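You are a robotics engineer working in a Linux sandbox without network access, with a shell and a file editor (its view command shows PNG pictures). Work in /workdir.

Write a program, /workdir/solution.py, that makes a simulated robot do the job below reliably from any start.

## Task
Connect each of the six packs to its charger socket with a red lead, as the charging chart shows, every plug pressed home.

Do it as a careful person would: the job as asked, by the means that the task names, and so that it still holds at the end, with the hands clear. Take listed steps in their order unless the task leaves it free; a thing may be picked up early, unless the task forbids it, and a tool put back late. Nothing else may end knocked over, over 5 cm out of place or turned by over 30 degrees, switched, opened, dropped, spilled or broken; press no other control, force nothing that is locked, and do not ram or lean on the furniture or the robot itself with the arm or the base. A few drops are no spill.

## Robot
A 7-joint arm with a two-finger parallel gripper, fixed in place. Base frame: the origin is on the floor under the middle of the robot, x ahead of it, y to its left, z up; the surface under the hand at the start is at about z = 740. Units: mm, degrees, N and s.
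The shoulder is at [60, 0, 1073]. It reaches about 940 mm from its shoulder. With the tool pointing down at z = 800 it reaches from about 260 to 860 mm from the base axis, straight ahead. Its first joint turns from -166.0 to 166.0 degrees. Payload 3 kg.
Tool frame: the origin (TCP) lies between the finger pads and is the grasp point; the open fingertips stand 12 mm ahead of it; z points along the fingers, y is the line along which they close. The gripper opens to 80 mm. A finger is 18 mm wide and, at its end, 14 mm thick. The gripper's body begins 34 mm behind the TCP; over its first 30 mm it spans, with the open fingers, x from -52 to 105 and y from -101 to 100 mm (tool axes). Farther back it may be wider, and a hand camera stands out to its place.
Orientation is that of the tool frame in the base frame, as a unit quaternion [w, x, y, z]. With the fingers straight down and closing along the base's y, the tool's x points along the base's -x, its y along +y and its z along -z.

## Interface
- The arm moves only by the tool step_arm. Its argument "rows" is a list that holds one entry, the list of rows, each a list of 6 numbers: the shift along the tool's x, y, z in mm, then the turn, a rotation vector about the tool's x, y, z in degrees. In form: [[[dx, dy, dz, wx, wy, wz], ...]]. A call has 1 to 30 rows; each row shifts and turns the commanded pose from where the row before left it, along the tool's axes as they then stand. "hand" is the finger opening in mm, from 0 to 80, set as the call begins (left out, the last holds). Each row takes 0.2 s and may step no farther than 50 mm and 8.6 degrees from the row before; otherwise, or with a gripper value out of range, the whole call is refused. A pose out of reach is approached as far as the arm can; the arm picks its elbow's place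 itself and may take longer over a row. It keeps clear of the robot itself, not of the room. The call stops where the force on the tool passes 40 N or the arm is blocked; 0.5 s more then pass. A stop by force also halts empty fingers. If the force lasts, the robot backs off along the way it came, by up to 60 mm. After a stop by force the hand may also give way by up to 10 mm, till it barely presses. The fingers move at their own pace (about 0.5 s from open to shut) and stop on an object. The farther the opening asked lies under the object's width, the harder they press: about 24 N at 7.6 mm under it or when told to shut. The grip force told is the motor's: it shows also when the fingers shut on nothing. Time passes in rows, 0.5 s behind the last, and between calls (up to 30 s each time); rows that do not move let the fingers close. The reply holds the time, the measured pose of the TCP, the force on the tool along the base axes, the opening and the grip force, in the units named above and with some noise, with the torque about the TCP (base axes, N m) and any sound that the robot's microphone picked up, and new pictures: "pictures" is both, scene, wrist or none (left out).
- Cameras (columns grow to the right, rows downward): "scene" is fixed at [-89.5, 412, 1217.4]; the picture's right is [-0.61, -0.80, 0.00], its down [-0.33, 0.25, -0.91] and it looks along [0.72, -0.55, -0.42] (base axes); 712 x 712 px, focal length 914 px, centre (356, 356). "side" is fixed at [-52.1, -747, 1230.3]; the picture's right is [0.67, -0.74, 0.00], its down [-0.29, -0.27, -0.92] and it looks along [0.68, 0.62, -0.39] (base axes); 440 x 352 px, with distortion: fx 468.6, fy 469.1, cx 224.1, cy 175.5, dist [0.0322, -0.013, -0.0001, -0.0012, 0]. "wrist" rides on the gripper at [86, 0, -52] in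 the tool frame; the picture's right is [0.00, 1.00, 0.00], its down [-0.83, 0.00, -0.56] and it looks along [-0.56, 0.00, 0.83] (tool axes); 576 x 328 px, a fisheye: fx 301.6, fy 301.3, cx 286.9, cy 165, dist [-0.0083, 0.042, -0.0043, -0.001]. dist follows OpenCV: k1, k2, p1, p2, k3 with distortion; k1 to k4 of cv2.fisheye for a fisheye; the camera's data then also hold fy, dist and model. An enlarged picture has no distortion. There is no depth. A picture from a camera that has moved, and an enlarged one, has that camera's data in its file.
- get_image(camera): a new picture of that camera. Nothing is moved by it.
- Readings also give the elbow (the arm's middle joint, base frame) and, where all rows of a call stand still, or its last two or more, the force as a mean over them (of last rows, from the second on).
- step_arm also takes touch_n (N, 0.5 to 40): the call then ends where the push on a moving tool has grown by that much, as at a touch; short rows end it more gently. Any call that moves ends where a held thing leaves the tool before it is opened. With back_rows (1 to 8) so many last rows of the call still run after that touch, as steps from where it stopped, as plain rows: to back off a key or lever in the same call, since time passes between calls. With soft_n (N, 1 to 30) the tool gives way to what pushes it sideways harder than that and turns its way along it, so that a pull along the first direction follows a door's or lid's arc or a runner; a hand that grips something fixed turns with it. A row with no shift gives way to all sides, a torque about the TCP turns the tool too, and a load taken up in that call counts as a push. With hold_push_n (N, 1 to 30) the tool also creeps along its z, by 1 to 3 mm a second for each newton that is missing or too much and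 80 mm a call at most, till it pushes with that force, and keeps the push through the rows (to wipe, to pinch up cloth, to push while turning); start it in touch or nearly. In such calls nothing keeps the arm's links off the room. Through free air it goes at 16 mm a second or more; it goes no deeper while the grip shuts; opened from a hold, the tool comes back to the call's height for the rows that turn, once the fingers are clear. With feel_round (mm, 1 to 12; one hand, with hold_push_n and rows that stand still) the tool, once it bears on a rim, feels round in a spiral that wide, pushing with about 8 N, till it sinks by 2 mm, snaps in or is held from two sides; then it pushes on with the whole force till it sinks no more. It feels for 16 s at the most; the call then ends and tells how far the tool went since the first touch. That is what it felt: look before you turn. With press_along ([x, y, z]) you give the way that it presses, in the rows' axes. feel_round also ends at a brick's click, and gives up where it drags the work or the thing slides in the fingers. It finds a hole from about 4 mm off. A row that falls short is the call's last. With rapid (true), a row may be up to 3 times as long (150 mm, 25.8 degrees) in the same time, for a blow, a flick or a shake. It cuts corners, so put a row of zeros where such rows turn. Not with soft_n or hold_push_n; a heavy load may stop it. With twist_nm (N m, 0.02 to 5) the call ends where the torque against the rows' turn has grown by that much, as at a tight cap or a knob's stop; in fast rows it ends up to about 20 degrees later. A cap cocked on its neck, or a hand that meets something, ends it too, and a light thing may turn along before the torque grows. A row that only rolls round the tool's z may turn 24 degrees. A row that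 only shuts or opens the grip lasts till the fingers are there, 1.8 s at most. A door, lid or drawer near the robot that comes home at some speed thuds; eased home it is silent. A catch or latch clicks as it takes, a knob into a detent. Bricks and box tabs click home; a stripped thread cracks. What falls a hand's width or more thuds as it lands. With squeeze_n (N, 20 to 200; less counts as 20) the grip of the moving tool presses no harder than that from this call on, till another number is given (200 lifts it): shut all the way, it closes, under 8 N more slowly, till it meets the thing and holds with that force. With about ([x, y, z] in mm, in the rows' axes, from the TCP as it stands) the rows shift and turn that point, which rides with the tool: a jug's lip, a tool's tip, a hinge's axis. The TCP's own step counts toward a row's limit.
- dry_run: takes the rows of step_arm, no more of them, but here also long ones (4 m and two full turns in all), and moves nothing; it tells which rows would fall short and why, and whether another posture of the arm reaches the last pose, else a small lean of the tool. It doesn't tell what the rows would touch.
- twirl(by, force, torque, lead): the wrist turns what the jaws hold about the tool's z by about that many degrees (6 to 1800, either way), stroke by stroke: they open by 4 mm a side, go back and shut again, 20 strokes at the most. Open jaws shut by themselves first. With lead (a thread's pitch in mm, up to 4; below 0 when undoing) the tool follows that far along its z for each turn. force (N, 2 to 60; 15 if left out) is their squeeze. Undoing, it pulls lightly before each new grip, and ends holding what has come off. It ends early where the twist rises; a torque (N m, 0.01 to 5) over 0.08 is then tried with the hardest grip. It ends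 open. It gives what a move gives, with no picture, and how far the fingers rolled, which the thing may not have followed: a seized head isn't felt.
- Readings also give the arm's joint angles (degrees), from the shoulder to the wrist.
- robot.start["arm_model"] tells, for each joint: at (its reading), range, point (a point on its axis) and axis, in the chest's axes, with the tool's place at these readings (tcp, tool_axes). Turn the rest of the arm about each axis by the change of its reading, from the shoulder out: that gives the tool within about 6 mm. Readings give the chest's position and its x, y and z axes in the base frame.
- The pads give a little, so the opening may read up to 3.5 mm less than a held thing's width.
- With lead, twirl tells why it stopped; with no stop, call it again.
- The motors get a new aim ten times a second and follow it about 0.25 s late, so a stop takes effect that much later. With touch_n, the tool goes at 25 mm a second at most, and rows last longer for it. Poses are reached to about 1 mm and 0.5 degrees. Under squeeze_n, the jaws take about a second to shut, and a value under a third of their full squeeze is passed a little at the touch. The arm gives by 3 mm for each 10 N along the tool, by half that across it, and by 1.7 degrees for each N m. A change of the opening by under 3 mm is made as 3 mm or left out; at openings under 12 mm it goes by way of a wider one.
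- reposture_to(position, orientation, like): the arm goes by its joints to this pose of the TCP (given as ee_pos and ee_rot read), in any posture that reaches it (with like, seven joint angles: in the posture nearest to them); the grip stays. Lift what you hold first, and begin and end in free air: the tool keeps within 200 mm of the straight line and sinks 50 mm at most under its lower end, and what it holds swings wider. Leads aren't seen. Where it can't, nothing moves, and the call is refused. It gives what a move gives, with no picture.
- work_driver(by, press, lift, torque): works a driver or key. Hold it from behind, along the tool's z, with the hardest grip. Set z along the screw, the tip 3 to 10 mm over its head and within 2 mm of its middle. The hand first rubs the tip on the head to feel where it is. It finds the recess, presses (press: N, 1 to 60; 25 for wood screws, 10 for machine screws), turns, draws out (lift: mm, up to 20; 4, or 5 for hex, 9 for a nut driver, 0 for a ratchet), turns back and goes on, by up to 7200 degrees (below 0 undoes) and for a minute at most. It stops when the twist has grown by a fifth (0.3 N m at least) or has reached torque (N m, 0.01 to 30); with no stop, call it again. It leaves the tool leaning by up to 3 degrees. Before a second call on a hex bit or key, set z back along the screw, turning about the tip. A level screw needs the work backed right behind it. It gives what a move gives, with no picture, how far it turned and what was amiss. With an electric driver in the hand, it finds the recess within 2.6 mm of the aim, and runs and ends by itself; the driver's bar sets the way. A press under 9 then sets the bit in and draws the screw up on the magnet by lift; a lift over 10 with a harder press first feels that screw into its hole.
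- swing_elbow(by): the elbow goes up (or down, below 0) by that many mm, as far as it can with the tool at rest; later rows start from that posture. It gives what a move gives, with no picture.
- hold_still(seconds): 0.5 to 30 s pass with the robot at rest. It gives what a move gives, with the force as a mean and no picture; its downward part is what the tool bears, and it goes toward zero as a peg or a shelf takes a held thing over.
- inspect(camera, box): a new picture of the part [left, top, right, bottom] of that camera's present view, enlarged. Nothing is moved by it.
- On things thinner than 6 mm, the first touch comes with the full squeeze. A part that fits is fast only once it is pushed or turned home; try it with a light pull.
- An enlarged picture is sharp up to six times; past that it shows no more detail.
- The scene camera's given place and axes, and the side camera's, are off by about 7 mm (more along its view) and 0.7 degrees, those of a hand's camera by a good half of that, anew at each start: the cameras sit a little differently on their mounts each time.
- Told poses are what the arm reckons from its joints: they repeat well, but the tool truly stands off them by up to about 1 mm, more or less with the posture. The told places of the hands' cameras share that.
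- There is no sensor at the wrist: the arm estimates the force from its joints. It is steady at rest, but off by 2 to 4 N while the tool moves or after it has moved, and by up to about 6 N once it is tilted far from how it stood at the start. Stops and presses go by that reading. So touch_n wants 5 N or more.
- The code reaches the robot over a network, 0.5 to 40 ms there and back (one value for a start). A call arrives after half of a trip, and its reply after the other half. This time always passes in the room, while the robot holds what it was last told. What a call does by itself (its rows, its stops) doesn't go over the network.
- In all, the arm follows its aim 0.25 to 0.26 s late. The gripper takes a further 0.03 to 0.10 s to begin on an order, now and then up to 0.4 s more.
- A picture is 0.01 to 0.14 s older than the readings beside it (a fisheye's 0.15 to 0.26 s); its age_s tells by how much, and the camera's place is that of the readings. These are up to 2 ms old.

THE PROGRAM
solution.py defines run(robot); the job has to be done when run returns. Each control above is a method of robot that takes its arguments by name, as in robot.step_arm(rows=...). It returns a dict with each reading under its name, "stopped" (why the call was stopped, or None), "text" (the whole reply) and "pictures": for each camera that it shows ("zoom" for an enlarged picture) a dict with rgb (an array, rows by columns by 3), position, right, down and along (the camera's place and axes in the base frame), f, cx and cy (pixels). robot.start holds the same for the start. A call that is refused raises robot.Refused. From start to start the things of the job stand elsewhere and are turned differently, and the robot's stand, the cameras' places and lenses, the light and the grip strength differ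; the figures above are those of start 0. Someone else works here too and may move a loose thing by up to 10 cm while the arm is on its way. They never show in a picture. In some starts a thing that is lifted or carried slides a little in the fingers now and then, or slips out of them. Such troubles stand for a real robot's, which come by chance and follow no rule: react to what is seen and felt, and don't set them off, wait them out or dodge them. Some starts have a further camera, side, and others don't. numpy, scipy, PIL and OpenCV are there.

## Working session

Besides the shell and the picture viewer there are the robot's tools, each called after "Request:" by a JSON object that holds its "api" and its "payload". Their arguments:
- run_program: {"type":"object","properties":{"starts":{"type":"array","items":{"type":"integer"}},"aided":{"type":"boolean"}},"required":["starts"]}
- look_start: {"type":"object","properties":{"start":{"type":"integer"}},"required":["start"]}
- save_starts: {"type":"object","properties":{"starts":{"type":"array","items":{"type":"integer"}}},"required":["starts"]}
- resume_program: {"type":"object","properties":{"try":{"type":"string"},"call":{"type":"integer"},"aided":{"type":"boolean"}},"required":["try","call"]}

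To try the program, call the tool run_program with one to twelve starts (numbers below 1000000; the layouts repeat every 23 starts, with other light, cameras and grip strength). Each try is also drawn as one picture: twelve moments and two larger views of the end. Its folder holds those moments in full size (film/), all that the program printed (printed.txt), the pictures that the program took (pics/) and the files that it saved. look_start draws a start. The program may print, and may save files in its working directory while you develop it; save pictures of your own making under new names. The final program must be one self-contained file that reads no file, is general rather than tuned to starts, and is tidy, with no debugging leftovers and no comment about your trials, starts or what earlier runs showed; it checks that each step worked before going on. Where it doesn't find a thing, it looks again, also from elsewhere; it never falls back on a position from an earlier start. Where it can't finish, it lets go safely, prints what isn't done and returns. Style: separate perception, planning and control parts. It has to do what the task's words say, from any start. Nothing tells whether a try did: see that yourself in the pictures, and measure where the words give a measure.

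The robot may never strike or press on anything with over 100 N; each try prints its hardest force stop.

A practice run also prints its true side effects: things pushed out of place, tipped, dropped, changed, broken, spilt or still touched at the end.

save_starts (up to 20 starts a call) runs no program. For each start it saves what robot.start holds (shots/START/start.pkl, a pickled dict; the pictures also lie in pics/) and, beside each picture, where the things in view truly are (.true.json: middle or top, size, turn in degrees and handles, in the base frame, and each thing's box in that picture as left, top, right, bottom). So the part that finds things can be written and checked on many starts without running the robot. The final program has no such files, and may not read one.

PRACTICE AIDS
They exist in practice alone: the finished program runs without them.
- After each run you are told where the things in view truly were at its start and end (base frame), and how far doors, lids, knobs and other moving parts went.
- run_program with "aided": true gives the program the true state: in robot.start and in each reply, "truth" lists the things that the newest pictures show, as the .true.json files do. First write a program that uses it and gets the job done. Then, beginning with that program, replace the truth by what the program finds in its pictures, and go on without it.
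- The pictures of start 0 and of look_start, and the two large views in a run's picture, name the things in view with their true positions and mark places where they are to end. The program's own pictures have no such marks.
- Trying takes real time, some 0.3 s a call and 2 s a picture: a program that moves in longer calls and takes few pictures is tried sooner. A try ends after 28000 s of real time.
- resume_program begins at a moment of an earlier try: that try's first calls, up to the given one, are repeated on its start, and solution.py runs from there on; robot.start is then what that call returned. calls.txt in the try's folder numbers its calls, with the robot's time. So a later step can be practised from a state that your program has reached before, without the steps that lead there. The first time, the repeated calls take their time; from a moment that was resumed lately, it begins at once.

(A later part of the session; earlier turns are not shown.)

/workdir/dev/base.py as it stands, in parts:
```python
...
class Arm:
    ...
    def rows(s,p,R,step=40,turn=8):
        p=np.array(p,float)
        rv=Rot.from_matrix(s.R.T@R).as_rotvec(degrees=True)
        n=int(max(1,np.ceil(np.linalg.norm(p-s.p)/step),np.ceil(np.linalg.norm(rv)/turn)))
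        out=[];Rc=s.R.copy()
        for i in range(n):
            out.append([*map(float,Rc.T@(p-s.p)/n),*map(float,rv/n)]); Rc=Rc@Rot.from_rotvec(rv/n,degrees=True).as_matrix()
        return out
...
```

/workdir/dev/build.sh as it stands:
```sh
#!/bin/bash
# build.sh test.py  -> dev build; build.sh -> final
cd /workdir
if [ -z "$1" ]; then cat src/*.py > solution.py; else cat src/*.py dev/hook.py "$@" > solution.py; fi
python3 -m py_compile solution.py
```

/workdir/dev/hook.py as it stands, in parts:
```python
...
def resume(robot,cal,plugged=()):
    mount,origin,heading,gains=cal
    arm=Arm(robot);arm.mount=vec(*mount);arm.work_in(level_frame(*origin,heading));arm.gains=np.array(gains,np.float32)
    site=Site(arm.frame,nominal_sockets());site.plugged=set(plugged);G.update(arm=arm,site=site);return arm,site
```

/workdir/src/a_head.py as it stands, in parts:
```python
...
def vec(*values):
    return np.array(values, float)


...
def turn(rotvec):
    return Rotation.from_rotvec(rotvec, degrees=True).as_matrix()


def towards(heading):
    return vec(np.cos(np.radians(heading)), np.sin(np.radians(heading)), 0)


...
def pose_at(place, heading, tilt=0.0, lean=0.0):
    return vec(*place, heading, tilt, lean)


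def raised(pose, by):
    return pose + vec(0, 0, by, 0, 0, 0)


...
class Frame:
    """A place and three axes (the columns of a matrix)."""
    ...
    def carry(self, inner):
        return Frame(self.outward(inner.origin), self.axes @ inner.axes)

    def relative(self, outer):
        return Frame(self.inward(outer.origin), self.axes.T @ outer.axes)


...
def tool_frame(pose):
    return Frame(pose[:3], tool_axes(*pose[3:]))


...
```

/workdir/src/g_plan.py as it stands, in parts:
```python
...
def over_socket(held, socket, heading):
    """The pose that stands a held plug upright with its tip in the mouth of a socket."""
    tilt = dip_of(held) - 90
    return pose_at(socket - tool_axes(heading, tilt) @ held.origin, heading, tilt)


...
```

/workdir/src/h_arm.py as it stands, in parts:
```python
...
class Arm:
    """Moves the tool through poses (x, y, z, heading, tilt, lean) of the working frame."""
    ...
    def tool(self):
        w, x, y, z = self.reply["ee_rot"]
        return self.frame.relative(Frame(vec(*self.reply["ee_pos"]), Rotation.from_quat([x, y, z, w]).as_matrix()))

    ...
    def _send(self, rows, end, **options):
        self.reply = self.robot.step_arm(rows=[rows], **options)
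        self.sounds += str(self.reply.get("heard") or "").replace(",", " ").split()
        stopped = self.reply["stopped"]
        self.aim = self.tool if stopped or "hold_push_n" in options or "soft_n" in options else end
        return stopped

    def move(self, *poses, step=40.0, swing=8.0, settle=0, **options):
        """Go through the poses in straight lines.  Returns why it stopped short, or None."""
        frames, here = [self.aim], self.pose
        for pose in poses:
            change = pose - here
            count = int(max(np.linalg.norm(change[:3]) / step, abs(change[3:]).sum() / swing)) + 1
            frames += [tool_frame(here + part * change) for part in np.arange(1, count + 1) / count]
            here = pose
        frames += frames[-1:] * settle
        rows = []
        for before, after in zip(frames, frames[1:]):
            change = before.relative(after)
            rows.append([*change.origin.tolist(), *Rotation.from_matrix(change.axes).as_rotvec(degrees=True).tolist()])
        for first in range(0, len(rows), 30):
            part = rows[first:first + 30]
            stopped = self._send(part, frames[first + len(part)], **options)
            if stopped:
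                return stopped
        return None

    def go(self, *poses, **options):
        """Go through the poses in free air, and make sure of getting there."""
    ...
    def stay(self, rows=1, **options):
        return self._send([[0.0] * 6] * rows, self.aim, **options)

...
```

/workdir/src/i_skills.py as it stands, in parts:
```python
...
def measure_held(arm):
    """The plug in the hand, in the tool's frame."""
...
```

View /workdir/start0/pics/000_scene.png

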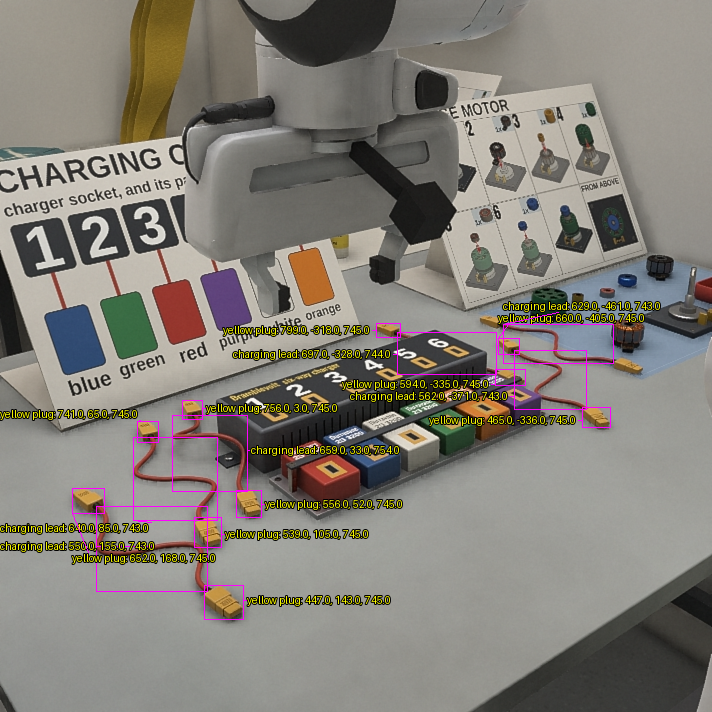

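```bash
cd /workdir; for s in 0 20 4 13; do echo == $s; tail -25 runs/025_start$s/printed.txt | cut -c1-200; done; cat runs/026_start20/printed.txt | cut -c1-200 | tail -30
```

```text
== 0
143s  held [12.  -0.3 27.7] 60 W 
151s  held [ 7.5 -0.  29.4] 68 W 
159s  held [ 6.1 -0.2 28.9] 74 W 
166s  held [ 2.1  0.  28.9] 83 W err[-0.3  0.4  1.3] tilt21
171s TROUBLE in stand_up the plug would not stand upright in the fingers [-68.5 128.6  60.  150.6  15.    0. ] 16.3
Traceback (most recent call last):
  File "solution.py", line 1271, in run
    try: _run(robot)
         ~~~~^^^^^^^
  File "solution.py", line 1204, in run
    connect(arm, site, pack, chart[pack], side)
    ~~~~~~~^^^^^^^^^^^^^^^^^^^^^^^^^^^^^^^^^^^^
  File "solution.py", line 1196, in connect
    plug_into_charger(arm, site, stand_up(arm, site), pack, socket)
                                 ~~~~~~~~^^^^^^^^^^^
  File "solution.py", line 1252, in g
    try: r=f(*a,**k)
           ~^^^^^^^^
  File "solution.py", line 1097, in stand_up
    raise Trouble("the plug would not stand upright in the fingers")
<run_path>.Trouble: the plug would not stand upright in the fingers
== 20
152s  held [19.4  0.  23. ] 48 W 
160s  held [19.   0.1 23.1] 49 W 
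169s  held [19.  -0.2 23.3] 49 W 
178s  held [18.9  0.1 23.3] 48 W 
185s TROUBLE in stand_up the plug would not stand upright in the fingers [-70.4 128.2  60.  155.8  15.    0. ] 16.0
Traceback (most recent call last):
  File "solution.py", line 1271, in run
    try: _run(robot)
         ~~~~^^^^^^^
  File "solution.py", line 1204, in run
    connect(arm, site, pack, chart[pack], side)
    ~~~~~~~^^^^^^^^^^^^^^^^^^^^^^^^^^^^^^^^^^^^
  File "solution.py", line 1196, in connect
    plug_into_charger(arm, site, stand_up(arm, site), pack, socket)
                                 ~~~~~~~~^^^^^^^^^^^
  File "solution.py", line 1252, in g
    try: r=f(*a,**k)
           ~^^^^^^^^
  File "solution.py", line 1097, in stand_up
    raise Trouble("the plug would not stand upright in the fingers")
<run_path>.Trouble: the plug would not stand upright in the fingers
== 4
162s  held [15.6 -0.6 27.8] 58 W 
170s  held [ 5.6 -0.5 29.9] 79 W 
177s  held [ 4.1 -0.1 30.3] 82 W err[-0.5  0.4 -0.6] tilt23
184s  held [ 3.  -0.3 30.4] 81 W err[-0.1 -0.7 -0.7] tilt22
189s TROUBLE in stand_up the plug would not stand upright in the fingers [-120.   130.    60.   138.5   15.     0. ] 16.2
Traceback (most recent call last):
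  File "solution.py", line 1271, in run
    try: _run(robot)
         ~~~~^^^^^^^
  File "solution.py", line 1204, in run
    connect(arm, site, pack, chart[pack], side)
    ~~~~~~~^^^^^^^^^^^^^^^^^^^^^^^^^^^^^^^^^^^^
  File "solution.py", line 1196, in connect
    plug_into_charger(arm, site, stand_up(arm, site), pack, socket)
                                 ~~~~~~~~^^^^^^^^^^^
  File "solution.py", line 1252, in g
    try: r=f(*a,**k)
           ~^^^^^^^^
  File "solution.py", line 1097, in stand_up
    raise Trouble("the plug would not stand upright in the fingers")
<run_path>.Trouble: the plug would not stand upright in the fingers
== 13
148s  held [19.   0.1 23.4] 44 W 
157s  held [18.9 -0.2 23.8] 43 W 
165s  held [19.2 -0.  23.8] 44 W 
174s  held [18.9  0.2 23.9] 43 W 
182s TROUBLE in stand_up the plug would not stand upright in the fingers [-54.8 142.2  60.  142.4  15.    0. ] 16.2
Traceback (most recent call last):
  File "solution.py", line 1271, in run
    try: _run(robot)
         ~~~~^^^^^^^
  File "solution.py", line 1204, in run
    connect(arm, site, pack, chart[pack], side)
    ~~~~~~~^^^^^^^^^^^^^^^^^^^^^^^^^^^^^^^^^^^^
  File "solution.py", line 1196, in connect
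    plug_into_charger(arm, site, stand_up(arm, site), pack, socket)
                                 ~~~~~~~~^^^^^^^^^^^
  File "solution.py", line 1252, in g
    try: r=f(*a,**k)
           ~^^^^^^^^
  File "solution.py", line 1097, in stand_up
    raise Trouble("the plug would not stand upright in the fingers")
<run_path>.Trouble: the plug would not stand upright in the fingers
143s  held [19.2  0.3 23. ] 49 W 
148s [-67.3 127.3  26.3 155.6 -32.    0. ] [ 0.9 -0.2  3.7] [-2.3 -0.7 10.5] None
149s [-70.4 128.7  26.3 155.6 -32.    0. ] [ 1.6 -0.3  3.8] [-2.7 -0.4 10.3] None
150s [-71.2 129.1  26.2 155.6 -27.4   0. ] [ 1.7 -0.2  3.6] [-2.3 -0.6 11.4] None
152s [-70.8 128.9  26.1 155.6 -20.2   0. ] [ 2.  -0.2  3.4] [-1.1  0.2 11.9] None
153s [-70.4 128.7  25.9 155.6 -12.9   0. ] [1.7 0.1 2.4] [-1.3 -0.8  9.2] None
154s [-70.  128.5  25.7 155.6  -5.6   0. ] [1.  0.9 1.7] [0.3 0.5 4.4] None
156s [-69.8 128.4  25.6 155.6  -2.    0. ] [ 0.1 -0.   0.9] [ 1.  -0.4  3.1] None
158s  held [19.   0.  23.2] 50 W 
```

```bash
cd /workdir; for s in 0 20 4 13; do echo == $s; grep -E "held|pick|plug |pressed|PACK" runs/025_start$s/printed.txt | head -16 | cut -c1-160; done; sed -n 50,56p runs/025_start0/calls.txt | cut -c1-400; sed -n 76,88p runs/025_start20/calls.txt | cut -c1-200
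```

```text
== 0
43s pick [-64.3 287.   14.  187.   12.    0. ] w 16.0 dz0.7
71s plug [-134.3 -118.4    5.8] h-92 p-1 r-0 err[0.7 0.1 0.8] tilt90
79s pick [-134.  -108.7   15.2  268.3   46.     0. ] w 16.0 dz0.1
82s  held [13.7 -0.2 25.6] 42 W 
91s  held [-7.3 -0.3 31.8] 87 W err[-0.4  0.1  0.4] tilt16
98s  held [-7.3 -0.4 31.5] 88 W err[0.1 0.1 0.7] tilt1
108s  pressed [ 0.2 -1.9 -7.7] [ 0.  -1.7  0.3] ['snap']
113s PACK 3  p3:0.3/4
123s plug [-72.4 133.6  17.9] h133 p50 r158 err[-0.4  0.   0.9] tilt41
130s pick [-68.5 128.6  27.9 150.6   0.  -12. ] w 16.3 dz-0.3
133s  held [18.7 -0.1 24. ] 48 W 
143s  held [12.  -0.3 27.7] 60 W 
151s  held [ 7.5 -0.  29.4] 68 W 
159s  held [ 6.1 -0.2 28.9] 74 W 
166s  held [ 2.1  0.  28.9] 83 W err[-0.3  0.4  1.3] tilt21
171s TROUBLE in stand_up the plug would not stand upright in the fingers [-68.5 128.6  60.  150.6  15.    0. ] 16.3
== 20
42s pick [-39.8 194.   14.  194.2  12.    0. ] w 16.0 dz0.6
70s plug [-135.3 -116.9    5.1] h-90 p-1 r-1 err[0.6 0.3 0.2] tilt90
78s pick [-135.3 -107.4   15.2  270.    46.     0. ] w 16.0 dz0.8
80s  held [14.6 -0.2 26.2] 39 W 
90s  held [-5.4 -0.2 33.4] 84 W err[ 0.  -0.8  0.8] tilt20
96s  held [-7.3 -0.1 33.4] 88 W err[0.2 0.  0.3] tilt16
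104s  held [-6.5 -0.1 34. ] 85 W err[ 0.3 -0.4  0. ] tilt4
118s  pressed [-0.5 -0.5 -9.1] [ 1.3 -1.7  1.9] ['snap']
123s PACK 3  p3:0.2/1
133s plug [-74.4 133.1  17.9] h132 p51 r150 err[ 0.1  0.2 -0. ] tilt40
141s pick [-70.4 128.2  28.  155.8   0.  -12. ] w 16.0 dz-1.0
143s  held [19.5  0.  23. ] 48 W 
152s  held [19.4  0.  23. ] 48 W 
160s  held [19.   0.1 23.1] 49 W 
169s  held [19.  -0.2 23.3] 49 W 
178s  held [18.9  0.1 23.3] 48 W 
== 4
43s pick [ 10.1 239.   14.  177.3  12.    0. ] w 16.0 dz0.2
71s plug [-135.8 -117.7    5.3] h-91 p-1 r-0 err[-0.2  0.1  0.5] tilt90
79s pick [-135.6 -108.1   15.2  269.1   46.     0. ] w 16.0 dz0.4
82s  held [13.6  0.8 26.4] 40 W 
91s  held [-6.5  0.5 33.2] 85 W err[-0.7 -0.4 -0.1] tilt18
98s  held [-9.4  0.6 32.7] 92 W err[ 0.   0.4 -0.4] tilt13
105s  held [-8.7  0.5 32.1] 91 W err[-0.7 -0.5  0.9] tilt2
127s  pressed [  0.7  -4.5 -12.4] [-0.1 -3.7 -0.1] ['snap']
132s PACK 3  p3:0.2/6
143s plug [-51.7 143.3  17.7] h120 p51 r159 err[-0.2  0.1  0.8] tilt40
150s pick [-49.  137.7  27.8 138.5   0.  -12. ] w 16.2 dz0.0
153s  held [21.3 -0.2 24.1] 42 W 
162s  held [15.6 -0.6 27.8] 58 W 
170s  held [ 5.6 -0.5 29.9] 79 W 
177s  held [ 4.1 -0.1 30.3] 82 W err[-0.5  0.4 -0.6] tilt23
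184s  held [ 3.  -0.3 30.4] 81 W err[-0.1 -0.7 -0.7] tilt22
== 13
43s pick [-37.2 199.6  14.  180.   12.    0. ] w 16.0 dz1.8
70s plug [-134.5 -119.2    5.3] h-90 p-1 r0 err[-0.2 -0.   0.8] tilt90
78s pick [-134.6 -109.6   15.2  270.3   46.     0. ] w 16.0 dz0.3
81s  held [12.5  0.1 26.8] 43 W 
90s  held [-6.8  0.4 32.5] 84 W err[0.2 1.1 0.5] tilt19
96s  held [-9.1  0.3 32.5] 88 W err[-0.1  0.9  0. ] tilt16
104s  held [-9.   0.2 32.2] 89 W err[-0.1  1.   0.7] tilt1
115s  pressed [ 0.3  1.5 -7.8] [ 0.6 -1.4  0.1] ['snap']
120s PACK 3  p3:-0.2/2
129s plug [-57.9 147.7  17.8] h124 p51 r157 err[0.1 1.  1.3] tilt40
136s pick [-54.8 142.2  27.9 142.4   0.  -12. ] w 16.2 dz-0.3
139s  held [19.3  0.1 23.3] 43 W 
148s  held [19.   0.1 23.4] 44 W 
157s  held [18.9 -0.2 23.8] 43 W 
165s  held [19.2 -0.  23.8] 44 W 
174s  held [18.9  0.2 23.9] 43 W 
50 90.6 s step_arm
51 90.6 s inspect
52 91.0 s get_image
53 94.1 s step_arm
54 97.4 s step_arm
55 98.3 s step_arm
56 98.4 s inspect
76 127.1 s inspect
77 129.9 s step_arm
78 129.9 s inspect
79 133.1 s step_arm
80 133.1 s inspect
81 133.6 s get_image
82 136.6 s step_arm
83 137.9 s step_arm
84 139.2 s step_arm
85 140.8 s step_arm
86 142.5 s step_arm
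87 143.4 s step_arm
88 143.4 s inspect
```

```bash
cd /workdir; cat runs/028_start0/printed.txt | cut -c1-170; cat runs/027_start0/printed.txt | cut -c1-170 | head -40
```

```text
98s  held [-7.6 -0.5 31.5] 87 W err[0.3 0.3 0.9] tilt1
0 0 [0.8, 0.3, 0.8, 0.4, 0.4, 0.8, 0.3, 0.4]  [ 0.7 -0.1 -0.4] 3N [ 0.7 -0.4 -1.6] 6N
0 0.5 [0.4, 0.1]  [-0.1  0.4 -0.8] 3N [ 0.3  0.2 -1.3] 4N
0 1 [0.7, 0.5, 0.6, 0.2]  [ 0.5  1.  -1.1] 3N [ 0.5  1.  -1.5] 6N
0 -0.5 [0.8, 0.9, 0.9, 1.9, 0.4, 0.4, 0.9, 0.2]  [ 0.3 -0.2 -1. ] 3N [ 0.4 -0.2 -1.4] 6N
0 -1 [1.0, 0.7, 0.8, 0.7, 0.8, 1.0, 0.4, 1.0]  [ 0.7 -1.4 -0.3] 3N [ 0.6 -1.3 -1.3] 6N
0 -1.5 [0.1]  [-0.2 -1.2 -1.3] 5N [-0.2 -1.3 -1.8] 8N
0.5 0 [1.0, 0.6, 0.6, 0.5, 0.5, 0.7, 0.7, 0.2]  [ 1.   0.2 -1. ] 3N [ 0.9  0.2 -1. ] 7N
1 0 [1.0, 0.9, 0.8, 0.4, 0.4, 0.4, 0.4, 0.4]  [ 1.   0.4 -0. ] 3N [ 1.   0.1 -1. ] 6N
1.5 0 [0.7, 0.7, 0.8, 0.6, 0.7, 0.6, 0.8, 0.5]  [ 1.9 -1.1 -0.3] 2N [ 1.8 -1.1 -0.3] 6N
-0.5 0 [1.1, 1.1, 0.8, 0.7, 1.1, 0.3, 0.3, 0.9]  [-0.3 -0.5 -1.1] 4N [-0.3 -0.4 -1.3] 6N
-1 0 [1.7, 0.7, 0.6, 0.6, 0.6, 0.4, 0.3, 0.3]  [-0.7  0.1 -0.4] 3N [-0.8 -0.2 -0.8] 5N
-1.5 0 [2.1, 0.9, 0.4, 0.4, 0.3, 0.3, 0.7, 0.5]  [-1.2 -0.1 -0.4] 2N [-1.1 -0.1 -0.8] 5N
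0 0 [2.7, 1.3, 1.1, 0.3, 0.3, 0.4, 0.4, 0.8]  [-0.4  0.1 -0.1] 3N [-0.1  0.2 -1. ] 5N
  6 [ 0.1  0.1 -1.5] [-3.1 -0.1  7.6] [] 
  7 [ 0.3  0.1 -2.3] [-2.9  0.4  8.4] [] 
  8 [ 0.3  0.1 -2.5] [-3.5  0.6  9.6] [] 
  9 [ 0.5 -0.1 -3.1] [-4.7  0.5 13. ] [] 
  10 [ 0.5 -0.1 -3.4] [-3.4 -0.7 14.3] [] err[ 0.   0.4 -4.3] tilt0
  11 [ 0.5  0.1 -5.5] [-1.5 -0.6 12.1] ['snap'] err[ 0.   0.4 -1.3] tilt0
  12 [ 0.5  0.1 -5.9] [-1.5 -0.5 12.1] ['snap'] err[ 0.   0.4 -1.3] tilt0
  13 [ 0.5 -0.  -7.2] [-2.1 -0.2 12.8] ['snap'] err[ 0.   0.4 -0.3] tilt0
  14 [ 0.5 -0.  -7.2] [-2.9  0.3 15.6] ['snap'] err[ 0.   0.4 -0.3] tilt0
  15 [ 0.5 -0.  -7.3] [-3.8  0.4 18.2] ['snap'] err[ 0.   0.4 -0.3] tilt1
  16 [ 0.5 -0.1 -7.4] [-4.6  0.4 20.5] ['snap'] err[ 0.   0.4 -0.3] tilt1
  17 [ 0.5 -0.4 -7.6] [-5.4  0.5 22.8] ['snap'] err[ 0.   0.4 -0.3] tilt1
  18 [ 0.5 -0.4 -7.6] [-5.5  0.5 22.7] ['snap'] err[ 0.   0.4 -0.3] tilt1
98s  held [-7.5 -0.5 31.5] 88 W err[0.3 0.2 1. ] tilt1
off 0 1.5
  1 [-0.3  1.6 -0.4] [-0.2  0.5  2.5] [] 
  2.5 [-0.3  1.6 -0.4] [-1.1  0.4  5.2] [] 
  4 [-0.2  1.5 -0.5] [-2.7  0.7 10.3] [] 
  5.5 [-0.1  1.5 -0.5] [-3.7  0.7 12.7] [] 
off 0 -1.5
  1 [-0.6 -0.9 -0.3] [-0.4 -0.3  2.7] [] 
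  2.5 [-0.6 -0.9 -1.2] [-0.4 -0.5  3.9] [] 
  4 [-0.5 -0.9 -1.4] [-1.4 -0.2  6.3] [] 
  5.5 [-0.3 -1.  -1.6] [-1.5 -0.   8.1] [] 
off 2 0
  1 [1.3 0.9 0. ] [ 0.1 -0.2 -0.2] [] 
  2.5 [ 1.3  0.8 -0.4] [-0.7  0.2  2.4] [] 
  4 [ 1.4  0.7 -0.5] [-2.3  1.1  7.6] [] 
  5.5 [ 1.4  0.7 -0.5] [-3.1  1.3 10.1] [] 
off 0 0
  1 [-0.3  1.6  0.1] [ 0.9  0.2 -0.1] [] 
  2 [-0.3  1.5 -0.3] [ 1.2 -0.2  2. ] [] 
  3 [-0.2  1.4 -0.3] [1.  0.3 3.2] [] 
  4 [-0.2  1.4 -0.4] [0.1 0.7 5.7] [] 
  5 [-0.2  1.3 -0.4] [-0.7  0.9  8.3] [] 
  6 [-0.1  1.3 -0.4] [-1.4  1.3 11. ] [] 
  7 [-0.   1.2 -0.4] [-2.   1.4 13.3] [] 
  8 [-0.1  0.8 -1. ] [-2.6  1.3 15.7] [] 
  9 [-0.   0.7 -1. ] [-1.4  0.5 17.8] [] 
  10 [-0.   0.5 -1.1] [-2.2  0.2 20. ] [] err[ 0.  -0.6 -7.3] tilt4
  11 [ 0.2  0.2 -1.1] [-2.9  0.1 22.4] [] err[ 0.  -0.6 -7.3] tilt4
  12 [ 0.4  0.1 -1.1] [-5.3 -0.9 25.5] [] err[ 0.  -0.6 -7.3] tilt5
  13 [ 0.5  0.1 -1.1] [-4.1 -1.9 27.7] [] err[ 0.  -0.6 -7.3] tilt5
  14 [ 0.6  0.1 -1.2] [-4.9 -2.1 30. ] [] err[ 0.  -0.6 -7.3] tilt5
  15 [ 0.3 -0.8 -2.9] [ 2.1  1.  -0.3] [] err[ 0.   0.4 -7.3] tilt8
  16 [ 0.7 -3.7 -5.3] [-6.8 -5.7 27.8] [] err[-1.   2.4 -6.3] tilt14
  17 [ 0.7 -3.7 -5.8] [-4.8 -5.6 25.5] [] err[-1.   2.4 -6.3] tilt14
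  18 [ 0.8 -3.7 -6.9] [-5.9 -5.3 27.1] [] err[-1.   2.4 -6.3] tilt15
```

```bash
cd /workdir; cat > dev/t_a.py <<'EOF'
def _run(robot):
    arm,site=resume(robot,([-3.731, 1.748, 5.766, -0.142, -0.04, 0.216], [519.03, -142.59, 739.96], -0.021, [0.9801, 0.9974, 1.0238]),[])
    held=measure_held(arm)
    rng=np.random.default_rng(0)
    for mode in ('plain','zig','spiral','zig2'):
        out=[]
        for k in range(6):
            mouth=raised(over_socket(held,site.sockets[[2,3,2,1,2,3][k]],270),12)+vec(*rng.normal(0,2,2),0,0,0,0)
            arm.go(raised(mouth,20)+vec(*rng.normal(0,8,2),0,0,0,0),step=20)
            if mode=='plain': way=[raised(mouth,4)]
            if mode=='zig': way=[raised(mouth,4)+vec(1,1,0,0,0,0)*a*(-1)**i for i,a in enumerate(np.linspace(3.5,0.3,10))]
            if mode=='zig2': way=[raised(mouth,4)+vec(0,1,0,0,0,0)*a*(-1)**(i//2) for i,a in enumerate(np.linspace(2.5,0.2,16))]
            if mode=='spiral': way=[raised(mouth,4)+vec(*towards(90*i),0,0,0)*a for i,a in enumerate(np.linspace(3,0.3,16))]
            arm.go(*way,raised(mouth,4),step=12)
            arm.go(raised(mouth,-1),step=2,settle=1)
            out.append(arm.tool.origin-raised(mouth,-1)[:3])
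        print(mode,*out)
    print(arm.opening,arm.reply['gripper_force'])
    for h in (10,14,15,15.5,16,16.3,16.6,16.9,17.2):
        arm.stay(3,hand=0);arm.stay(4,hand=h);print(h,arm.opening,arm.reply['gripper_force'])
        if arm.reply['gripper_force']<8: break
    arm.stay(4,hand=0);measure_held(arm)
    arm.stay(6,hand=0,squeeze_n=20);print(arm.opening,arm.reply['gripper_force'])
EOF
dev/build.sh dev/t_a.py
```

```text
(no output)
```

Request:
{"api": "resume_program", "payload": {"try": "025_start0", "call": 54, "aided": true}}

```text
start 0: the program crashed; ended at 247 s after 89 calls; force stops 0; side effects: none; picture: runs/029_start0/film.png
truly, at the start (base frame, mm): charging lead middle [659.0, 33.0, 754.0]; yellow plug middle [756.0, 3.0, 745.0], turned -104.0 degrees; yellow plug middle [556.0, 52.0, 745.0], turned -104.0 degrees; charging lead middle [640.0, 85.0, 743.0]; yellow plug middle [741.0, 65.0, 745.0], turned -101.0 degrees; yellow plug middle [539.0, 105.0, 745.0], turned -101.0 degrees; charging lead middle [550.0, 155.0, 743.0]; yellow plug middle [652.0, 168.0, 745.0], turned -83.0 degrees; yellow plug middle [447.0, 143.0, 745.0], turned -83.0 degrees; charging lead middle [697.0, -328.0, 744.0]; yellow plug middle [799.0, -318.0, 745.0], turned -85.0 degrees; yellow plug middle [594.0, -335.0, 745.0], turned -85.0 degrees; charging lead middle [562.0, -371.0, 743.0]; yellow plug middle [660.0, -405.0, 745.0], turned -109.0 degrees; yellow plug middle [465.0, -336.0, 745.0], turned -109.0 degrees; charging lead middle [629.0, -461.0, 743.0]
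truly, at the end (base frame, mm): charging lead middle [659.0, 33.0, 754.0]; yellow plug middle [756.0, 3.0, 745.0], turned -104.0 degrees; yellow plug middle [556.0, 52.0, 745.0], turned -104.0 degrees; charging lead middle [640.0, 85.0, 743.0]; yellow plug middle [741.0, 65.0, 745.0], turned -101.0 degrees; yellow plug middle [539.0, 105.0, 745.0], turned -101.0 degrees; charging lead middle [498.0, -105.0, 773.0]; yellow plug middle [472.0, -7.0, 748.0], turned 18.0 degrees; yellow plug middle [510.0, -201.0, 780.0], turned 0.0 degrees; charging lead middle [697.0, -328.0, 744.0]; yellow plug middle [799.0, -318.0, 745.0], turned -85.0 degrees; yellow plug middle [594.0, -335.0, 745.0], turned -85.0 degrees; charging lead middle [562.0, -371.0, 743.0]; yellow plug middle [660.0, -405.0, 745.0], turned -109.0 degrees; yellow plug middle [465.0, -336.0, 745.0], turned -109.0 degrees; charging lead middle [629.0, -461.0, 743.0]
98s  held [-7.6 -0.5 31.5] 87 W err[0.3 0.3 0.9] tilt1
plain [-0.5  0.1 -0.8] [-0.4  0.3 -0.7] [ 0.1 -0.7 -0.7] [-0.1 -0.3 -0.8] [-0.2  0.  -1.2] [-0.2  0.1 -0.5]
zig [-0.2 -0.2 -1.5] [ 0.  -0.8 -1.4] [ 0.1 -0.5 -1.6] [-0.  -0.6 -1.4] [ 0.2 -0.1 -1.9] [ 0.2  0.  -1.4]
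spiral [ 0.5 -0.6 -1.7] [ 0.1 -0.7 -2.3] [ 0.1 -1.1 -1.5] [ 0.3 -0.8 -2.2] [ 0.1 -0.7 -2.1] [-0.4 -0.5 -2.1]
zig2 [-0.3 -0.6 -2.1] [-0.1 -1.  -2.8] [-0.1 -1.1 -2.9] [ 0.1 -1.6 -3. ] [-0.4 -1.  -3.9] [-0.3 -0.8 -3.6]
16.0 24.3
10 16.0 23.9
14 16.0 23.6
15 16.0 24.3
15.5 16.0 23.4
16 16.0 0.0
247s TROUBLE in measure_held the plug has slipped out of the fingers [ -1.4 -35.5  75.2 270.   -2.6  -0. ] 0.0
Traceback (most recent call last):
  File "solution.py", line 1271, in run
    try: _run(robot)
         ~~~~^^^^^^^
  File "solution.py", line 1298, in _run
    arm.stay(4,hand=0);measure_held(arm)
                       ~~~~~~~~~~~~^^^^^
  File "solution.py", line 1252, in g
    try: r=f(*a,**k)
           ~^^^^^^^^
  File "solution.py", line 1031, in measure_held
    raise Trouble("the plug has slipped out of the fingers")
<run_path>.Trouble: the plug has slipped out of the fingers
```

```bash
cd /workdir; cat > dev/t_a.py <<'EOF'
def _run(robot):
    arm,site=resume(robot,([-3.731, 1.748, 5.766, -0.142, -0.04, 0.216], [519.03, -142.59, 739.96], -0.021, [0.9801, 0.9974, 1.0238]),[])
    np.set_printoptions(precision=2,suppress=True)
    P=pose_at((-40,0,100),270,-2)
    arm.go(P,settle=1)
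    e=lambda:arm.tool.origin-arm.aim.origin
    def ang(): return Rotation.from_matrix(arm.tool.axes@arm.aim.axes.T).as_rotvec(degrees=True)
    print('0',e(),ang())
    for k in range(10): arm.stay(1)
    print('stays',e(),ang())
    for r in range(3):
        arm.go(*[P+vec(0,3,0,0,0,0)*(-1)**i for i in range(28)],P,settle=1);print('zig y',e(),ang())
    for r in range(3):
        arm.go(*[P+vec(0,0,3,0,0,0)*(-1)**i for i in range(28)],P,settle=1);print('zig z',e(),ang())
    for r in range(3):
        for i in range(8): arm.go(P+vec(0,3,0,0,0,0)*(-1)**i)
        arm.go(P,settle=1);print('calls y',e(),ang())
    for r in range(3):
        for i in range(8): arm.go(P+vec(0,0,3,0,0,0)*(-1)**i)
        arm.go(P,settle=1);print('calls z',e(),ang())
    for d in ((0,20,0),(0,-20,0),(20,0,0),(-20,0,0),(0,0,20),(0,0,-20))*2:
        arm.go(P+vec(*d,0,0,0),P,step=10,settle=1);print(d,e(),ang())
EOF
dev/build.sh dev/t_a.py
```

```text
(no output)
```

Request:
{"api": "resume_program", "payload": {"try": "025_start0", "call": 54, "aided": false}}

```text
start 0: the program ran to its end; ended at 208 s after 83 calls; force stops 0; side effects: ch lead2 b is still touched; picture: runs/030_start0/film.png
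truly, at the start (base frame, mm): charging lead middle [659.0, 33.0, 754.0]; yellow plug middle [756.0, 3.0, 745.0], turned -104.0 degrees; yellow plug middle [556.0, 52.0, 745.0], turned -104.0 degrees; charging lead middle [640.0, 85.0, 743.0]; yellow plug middle [741.0, 65.0, 745.0], turned -101.0 degrees; yellow plug middle [539.0, 105.0, 745.0], turned -101.0 degrees; charging lead middle [550.0, 155.0, 743.0]; yellow plug middle [652.0, 168.0, 745.0], turned -83.0 degrees; yellow plug middle [447.0, 143.0, 745.0], turned -83.0 degrees; charging lead middle [697.0, -328.0, 744.0]; yellow plug middle [799.0, -318.0, 745.0], turned -85.0 degrees; yellow plug middle [594.0, -335.0, 745.0], turned -85.0 degrees; charging lead middle [562.0, -371.0, 743.0]; yellow plug middle [660.0, -405.0, 745.0], turned -109.0 degrees; yellow plug middle [465.0, -336.0, 745.0], turned -109.0 degrees; charging lead middle [629.0, -461.0, 743.0]
truly, at the end (base frame, mm): charging lead middle [659.0, 33.0, 754.0]; yellow plug middle [756.0, 3.0, 745.0], turned -104.0 degrees; yellow plug middle [556.0, 52.0, 745.0], turned -104.0 degrees; charging lead middle [640.0, 85.0, 743.0]; yellow plug middle [741.0, 65.0, 745.0], turned -101.0 degrees; yellow plug middle [539.0, 105.0, 745.0], turned -101.0 degrees; charging lead middle [466.0, -86.0, 841.0]; yellow plug middle [442.0, -30.0, 759.0], turned 48.0 degrees; yellow plug middle [479.0, -134.0, 826.0], turned 0.0 degrees; charging lead middle [697.0, -328.0, 744.0]; yellow plug middle [799.0, -318.0, 745.0], turned -85.0 degrees; yellow plug middle [594.0, -335.0, 745.0], turned -85.0 degrees; charging lead middle [562.0, -371.0, 743.0]; yellow plug middle [660.0, -405.0, 745.0], turned -109.0 degrees; yellow plug middle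 [465.0, -336.0, 745.0], turned -109.0 degrees; charging lead middle [629.0, -461.0, 743.0]
0 [ 0.17 -0.12 -0.36] [0.03 0.24 0.03]
stays [ 0.07 -0.22 -0.56] [0.03 0.24 0.03]
zig y [-0.03 -0.22 -0.86] [0.03 0.24 0.03]
zig y [-0.03  0.08 -0.36] [0.03 0.24 0.03]
zig y [-0.43 -0.02 -0.66] [0.03 0.24 0.03]
zig z [-0.63 -0.02 -0.96] [0.03 0.24 0.03]
zig z [-0.33  0.08 -0.56] [0.03 0.24 0.03]
zig z [-0.53 -0.12 -0.66] [0.03 0.24 0.03]
calls y [-0.33  0.08 -0.96] [0.03 0.24 0.03]
calls y [ 0.17  0.28 -0.26] [0.03 0.24 0.03]
calls y [ 0.27 -0.32 -0.76] [0.03 0.24 0.03]
calls z [ 0.07 -0.02 -0.66] [0.03 0.24 0.03]
calls z [-0.23  0.08 -0.96] [0.03 0.24 0.03]
calls z [-0.23 -0.32 -0.86] [0.03 0.24 0.03]
(0, 20, 0) [-0.23 -0.12 -0.36] [0.03 0.24 0.03]
(0, -20, 0) [-0.43 -0.32 -0.66] [0.03 0.24 0.03]
(20, 0, 0) [-0.03  0.68  0.04] [0.03 0.24 0.03]
(-20, 0, 0) [-0.23  0.08 -0.86] [0.03 0.24 0.03]
(0, 0, 20) [-0.13  0.28 -0.76] [0.03 0.24 0.03]
(0, 0, -20) [-0.63 -0.02 -0.76] [0.03 0.24 0.03]
(0, 20, 0) [-0.43  0.28 -0.96] [0.03 0.24 0.03]
(0, -20, 0) [ 0.07  0.08 -1.06] [0.03 0.24 0.03]
(20, 0, 0) [ 0.17 -0.12 -0.56] [0.03 0.24 0.03]
(-20, 0, 0) [-0.13  0.48 -1.16] [0.03 0.24 0.03]
(0, 0, 20) [-0.23 -0.02 -0.66] [0.03 0.24 0.03]
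(0, 0, -20) [-0.23  0.38 -1.06] [0.03 0.24 0.03]
```

```bash
cd /workdir; cat > dev/t_a.py <<'EOF'
def _run(robot):
    arm,site=resume(robot,([-3.731, 1.748, 5.766, -0.142, -0.04, 0.216], [519.03, -142.59, 739.96], -0.021, [0.9801, 0.9974, 1.0238]),[])
    np.set_printoptions(precision=2,suppress=True)
    P=pose_at((-40,0,100),270,-2)
    arm.go(P,settle=1)
    e=lambda:arm.tool.origin-arm.aim.origin
    print('0',e(),arm.reply['ee_rot'],arm.reply['ee_pos'])
    for s in (0.04,0.14,0.26,0.54,1.04):
        arm.move(P+vec(0,0,s*27.99,0,0,0),step=s,settle=1);a=e();arm.move(P,settle=1);print('tiny',s,a,e())
    for r in range(3):
        for k in range(5):
            arm.move(raised(P,20),step=21);arm.move(P,step=2,settle=1)
        print('up fast/down slow',e())
    for r in range(3):
        for k in range(5):
            arm.move(P+vec(0,40,0,0,0,0),step=41);arm.move(P,step=4,settle=1)
        print('side fast/back slow',e())
    for r in range(3):
        for k in range(3):
            arm.move(*[P+vec(*towards(90*i),0,0,0)*a for i,a in enumerate(np.linspace(3,0.3,16))],P,settle=1)
        print('spiral',e())
    for r in range(3):
        for k in range(3):
            arm.move(*[P+vec(0,1,0,0,0,0)*a*(-1)**(i//2) for i,a in enumerate(np.linspace(2.5,0.2,16))],P);arm.stay(1)
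        print('zig2',e())
    print(arm.reply['text'])
EOF
dev/build.sh dev/t_a.py
```

```text
(no output)
```

Request:
{"api": "resume_program", "payload": {"try": "025_start0", "call": 54, "aided": false}}

```text
start 0: the program ran to its end; ended at 323 s after 98 calls; force stops 0; side effects: ch lead2 b is still touched; picture: runs/031_start0/film.png
truly, at the start (base frame, mm): charging lead middle [659.0, 33.0, 754.0]; yellow plug middle [756.0, 3.0, 745.0], turned -104.0 degrees; yellow plug middle [556.0, 52.0, 745.0], turned -104.0 degrees; charging lead middle [640.0, 85.0, 743.0]; yellow plug middle [741.0, 65.0, 745.0], turned -101.0 degrees; yellow plug middle [539.0, 105.0, 745.0], turned -101.0 degrees; charging lead middle [550.0, 155.0, 743.0]; yellow plug middle [652.0, 168.0, 745.0], turned -83.0 degrees; yellow plug middle [447.0, 143.0, 745.0], turned -83.0 degrees; charging lead middle [697.0, -328.0, 744.0]; yellow plug middle [799.0, -318.0, 745.0], turned -85.0 degrees; yellow plug middle [594.0, -335.0, 745.0], turned -85.0 degrees; charging lead middle [562.0, -371.0, 743.0]; yellow plug middle [660.0, -405.0, 745.0], turned -109.0 degrees; yellow plug middle [465.0, -336.0, 745.0], turned -109.0 degrees; charging lead middle [629.0, -461.0, 743.0]
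truly, at the end (base frame, mm): charging lead middle [659.0, 33.0, 754.0]; yellow plug middle [756.0, 3.0, 745.0], turned -104.0 degrees; yellow plug middle [556.0, 52.0, 745.0], turned -104.0 degrees; charging lead middle [640.0, 85.0, 743.0]; yellow plug middle [741.0, 65.0, 745.0], turned -101.0 degrees; yellow plug middle [539.0, 105.0, 745.0], turned -101.0 degrees; charging lead middle [467.0, -86.0, 837.0]; yellow plug middle [448.0, -25.0, 759.0], turned 40.0 degrees; yellow plug middle [479.0, -136.0, 821.0], turned 0.0 degrees; charging lead middle [697.0, -328.0, 744.0]; yellow plug middle [799.0, -318.0, 745.0], turned -85.0 degrees; yellow plug middle [594.0, -335.0, 745.0], turned -85.0 degrees; charging lead middle [562.0, -371.0, 743.0]; yellow plug middle [660.0, -405.0, 745.0], turned -109.0 degrees; yellow plug middle [465.0, -336.0, 745.0], turned -109.0 degrees; charging lead middle [629.0, -461.0, 743.0]
0 [ 0.17 -0.12 -0.36] [0.011, -0.707, 0.707, 0.014] [479.2, -142.7, 839.6]
tiny 0.04 [ 0.07 -0.22 -1.68] [-0.33  0.08 -1.66]
tiny 0.14 [-0.23 -0.02 -2.98] [-0.13  0.18 -2.96]
tiny 0.26 [-0.13  0.08 -1.34] [-0.83 -0.72 -1.36]
tiny 0.54 [-0.03 -0.62 -3.37] [-0.13 -0.82 -3.36]
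tiny 1.04 [-0.43 -1.92 -4.27] [-0.53 -2.12 -4.36]
up fast/down slow [ 0.07 -3.92 -2.76]
up fast/down slow [-0.03 -6.22 -1.96]
up fast/down slow [-0.33 -7.82 -1.56]
side fast/back slow [-0.23 -5.42 -2.56]
side fast/back slow [-0.13 -3.22 -4.36]
side fast/back slow [-0.33 -1.72 -5.66]
spiral [-0.83 -1.72 -5.86]
spiral [-0.33 -1.92 -5.56]
spiral [-0.43 -1.42 -5.36]
zig2 [-0.23 -1.42 -5.46]
zig2 [-0.23 -1.62 -6.16]
zig2 [ 0.07 -1.82 -5.86]
time_s: 323.0
ee_pos: [479.1, -144.4, 834.1]
ee_rot: [-0.011, 0.707, -0.707, -0.014]
force: [1.5, -0.8, -0.1]
mean force: [1.37, -0.72, -0.02]
moment: [0.21, -0.04, -0.04]
grip_width: 16.0
gripper_force: 24.1
joint angles: [9.1, 12.0, -25.9, 147.1, 17.9, 23.8, -122.8]
elbow: [202.0, -13.9, 1367.0]
joints allow a turn about the tool's z of: [270.0, -90.0]
chest position: [-0.2, 0.0, 1072.8]
chest axes: [[1.0, 0.0, 0.0], [0.0, 1.0, 0.0], [0.0, 0.0, 1.0]]
```

```bash
cd /workdir
python3 - <<'EOF'
s=open('src/h_arm.py').read()
old=s[s.index('        frames, here = [self.aim], self.pose'):s.index('    def go(')]
new='''        rows, aims, here = [], [self.aim], self.pose
        for pose in poses:
            change = pose - here
            count = int(max(np.linalg.norm(change[:3]) / step, abs(change[3:]).sum() / swing)) + 1
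            for part in np.arange(1, count + 1) / count:
                wanted = aims[-1].relative(tool_frame(here + part * change))
                # The robot takes rows to a tenth; what is rounded off is made up in the next row.
                row = np.round([*wanted.origin, *Rotation.from_matrix(wanted.axes).as_rotvec(degrees=True)], 1)
                rows.append(row.tolist())
                aims.append(aims[-1].carry(Frame(row[:3], turn(row[3:]))))
            here = pose
        rows += [[0.0] * 6] * settle
        aims += aims[-1:] * settle
        for first in range(0, len(rows), 30):
            part = rows[first:first + 30]
            stopped = self._send(part, aims[first + len(part)], **options)
            if stopped:
                return stopped
        return None

'''
s=s.replace(old,new)
open('src/h_arm.py','w').write(s)
EOF
cat > dev/t_a.py <<'EOF'
def _run(robot):
    arm,site=resume(robot,([-3.731, 1.748, 5.766, -0.142, -0.04, 0.216], [519.03, -142.59, 739.96], -0.021, [0.9801, 0.9974, 1.0238]),[])
    np.set_printoptions(precision=2,suppress=True)
    P=pose_at((-40,0,100),270,-2)
    arm.go(P,settle=1)
    e=lambda:(arm.tool.origin-arm.aim.origin,Rotation.from_matrix(arm.tool.axes@arm.aim.axes.T).as_rotvec(degrees=True))
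    print('0',*e())
    for s in (0.04,0.14,0.26):
        arm.move(P+vec(0,0,s*27.99,0,0,0),step=s,settle=1);arm.move(P,settle=1);print('tiny',s,*e())
    for s in (0.14,0.26,7.7):
        arm.move(P+vec(0,0,0,-s*13.99,s*2,0),swing=s,settle=1);arm.move(P,settle=1);print('turn',s,*e())
    for r in range(2):
        for k in range(3):
            arm.move(raised(P,20)+vec(13,7,0,-20,17,8),step=21);arm.move(P,step=2,settle=1)
        print('up fast/down slow',*e())
    held=measure_held(arm)
    rng=np.random.default_rng(0)
    np.set_printoptions(precision=1,suppress=True)
    for mode in ('plain','zig'):
        out=[]
        for k in range(8):
            mouth=raised(over_socket(held,site.sockets[[2,3,2,1,2,3,4,3][k]],270),12)+vec(*rng.normal(0,2,2),0,0,0,0)
            arm.go(raised(mouth,20)+vec(*rng.normal(0,8,2),0,0,0,0),step=20)
            if mode=='plain': way=[raised(mouth,4)]
            if mode=='zig': way=[raised(mouth,4)+vec(1,1,0,0,0,0)*a*(-1)**i for i,a in enumerate(np.linspace(2.5,0.3,6))]
            arm.go(*way,raised(mouth,4),step=12)
            arm.go(raised(mouth,-1),step=2,settle=1)
            out.append(arm.tool.origin-raised(mouth,-1)[:3])
        print(mode,*out)
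EOF
dev/build.sh dev/t_a.py
```

```text
(no output)
```

Request:
{"api": "resume_program", "payload": {"try": "025_start0", "call": 54, "aided": false}}

```text
start 0: the program ran to its end; ended at 237 s after 75 calls; force stops 0; side effects: ch lead2 b is still touched; ch lead2 is still touched; picture: runs/032_start0/film.png
truly, at the start (base frame, mm): charging lead middle [659.0, 33.0, 754.0]; yellow plug middle [756.0, 3.0, 745.0], turned -104.0 degrees; yellow plug middle [556.0, 52.0, 745.0], turned -104.0 degrees; charging lead middle [640.0, 85.0, 743.0]; yellow plug middle [741.0, 65.0, 745.0], turned -101.0 degrees; yellow plug middle [539.0, 105.0, 745.0], turned -101.0 degrees; charging lead middle [550.0, 155.0, 743.0]; yellow plug middle [652.0, 168.0, 745.0], turned -83.0 degrees; yellow plug middle [447.0, 143.0, 745.0], turned -83.0 degrees; charging lead middle [697.0, -328.0, 744.0]; yellow plug middle [799.0, -318.0, 745.0], turned -85.0 degrees; yellow plug middle [594.0, -335.0, 745.0], turned -85.0 degrees; charging lead middle [562.0, -371.0, 743.0]; yellow plug middle [660.0, -405.0, 745.0], turned -109.0 degrees; yellow plug middle [465.0, -336.0, 745.0], turned -109.0 degrees; charging lead middle [629.0, -461.0, 743.0]
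truly, at the end (base frame, mm): charging lead middle [659.0, 33.0, 754.0]; yellow plug middle [756.0, 3.0, 745.0], turned -104.0 degrees; yellow plug middle [556.0, 52.0, 745.0], turned -104.0 degrees; charging lead middle [640.0, 85.0, 743.0]; yellow plug middle [741.0, 65.0, 745.0], turned -101.0 degrees; yellow plug middle [539.0, 105.0, 745.0], turned -101.0 degrees; charging lead middle [488.0, -133.0, 824.0]; yellow plug middle [432.0, -81.0, 758.0], turned 70.0 degrees; yellow plug middle [518.0, -170.0, 802.0], turned 0.0 degrees; charging lead middle [697.0, -328.0, 744.0]; yellow plug middle [799.0, -318.0, 745.0], turned -85.0 degrees; yellow plug middle [594.0, -335.0, 745.0], turned -85.0 degrees; charging lead middle [562.0, -371.0, 743.0]; yellow plug middle [660.0, -405.0, 745.0], turned -109.0 degrees; yellow plug middle [465.0, -336.0, 745.0], turned -109.0 degrees; charging lead middle [629.0, -461.0, 743.0]
0 [ 0.13 -0.1  -0.35] [0.03 0.21 0.  ]
tiny 0.04 [-0.17  0.1  -0.85] [0.03 0.21 0.  ]
tiny 0.14 [-0.37 -0.   -0.65] [0.03 0.21 0.  ]
tiny 0.26 [-0.17  0.2  -1.35] [0.03 0.21 0.  ]
turn 0.14 [-0.27  0.1  -1.25] [-0.14  0.2   0.  ]
turn 0.26 [-0.17  0.3  -1.15] [-0.3   0.05 -0.33]
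turn 7.7 [-0.27  0.2  -0.55] [ 0.15  0.2  -0.17]
up fast/down slow [ 0.08  0.16 -0.84] [ 0.15  0.22 -0.1 ]
up fast/down slow [ 0.3   0.17 -0.52] [ 0.02  0.21 -0.3 ]
170s  held [-7.12 -0.1  31.64] 88 W 
plain [-0.2 -0.2 -0.4] [ 0.5  0.  -1. ] [-0.3  0.4 -0.3] [-0.3  0.7 -0.5] [-0.1 -0.  -0.5] [ 0.   0.2 -0.5] [-0.3  0.4 -1. ] [-0.3 -0.2 -0.2]
zig [-0.1  0.2 -0.2] [-0.1 -0.5 -1. ] [-0.3 -0.2 -0.1] [-0.3  0.3 -0.3] [-0.3  0.1 -0.5] [-0.  -0.3 -0.7] [ 0.   0.3 -0.7] [ 0.1  0.4 -0.9]
```

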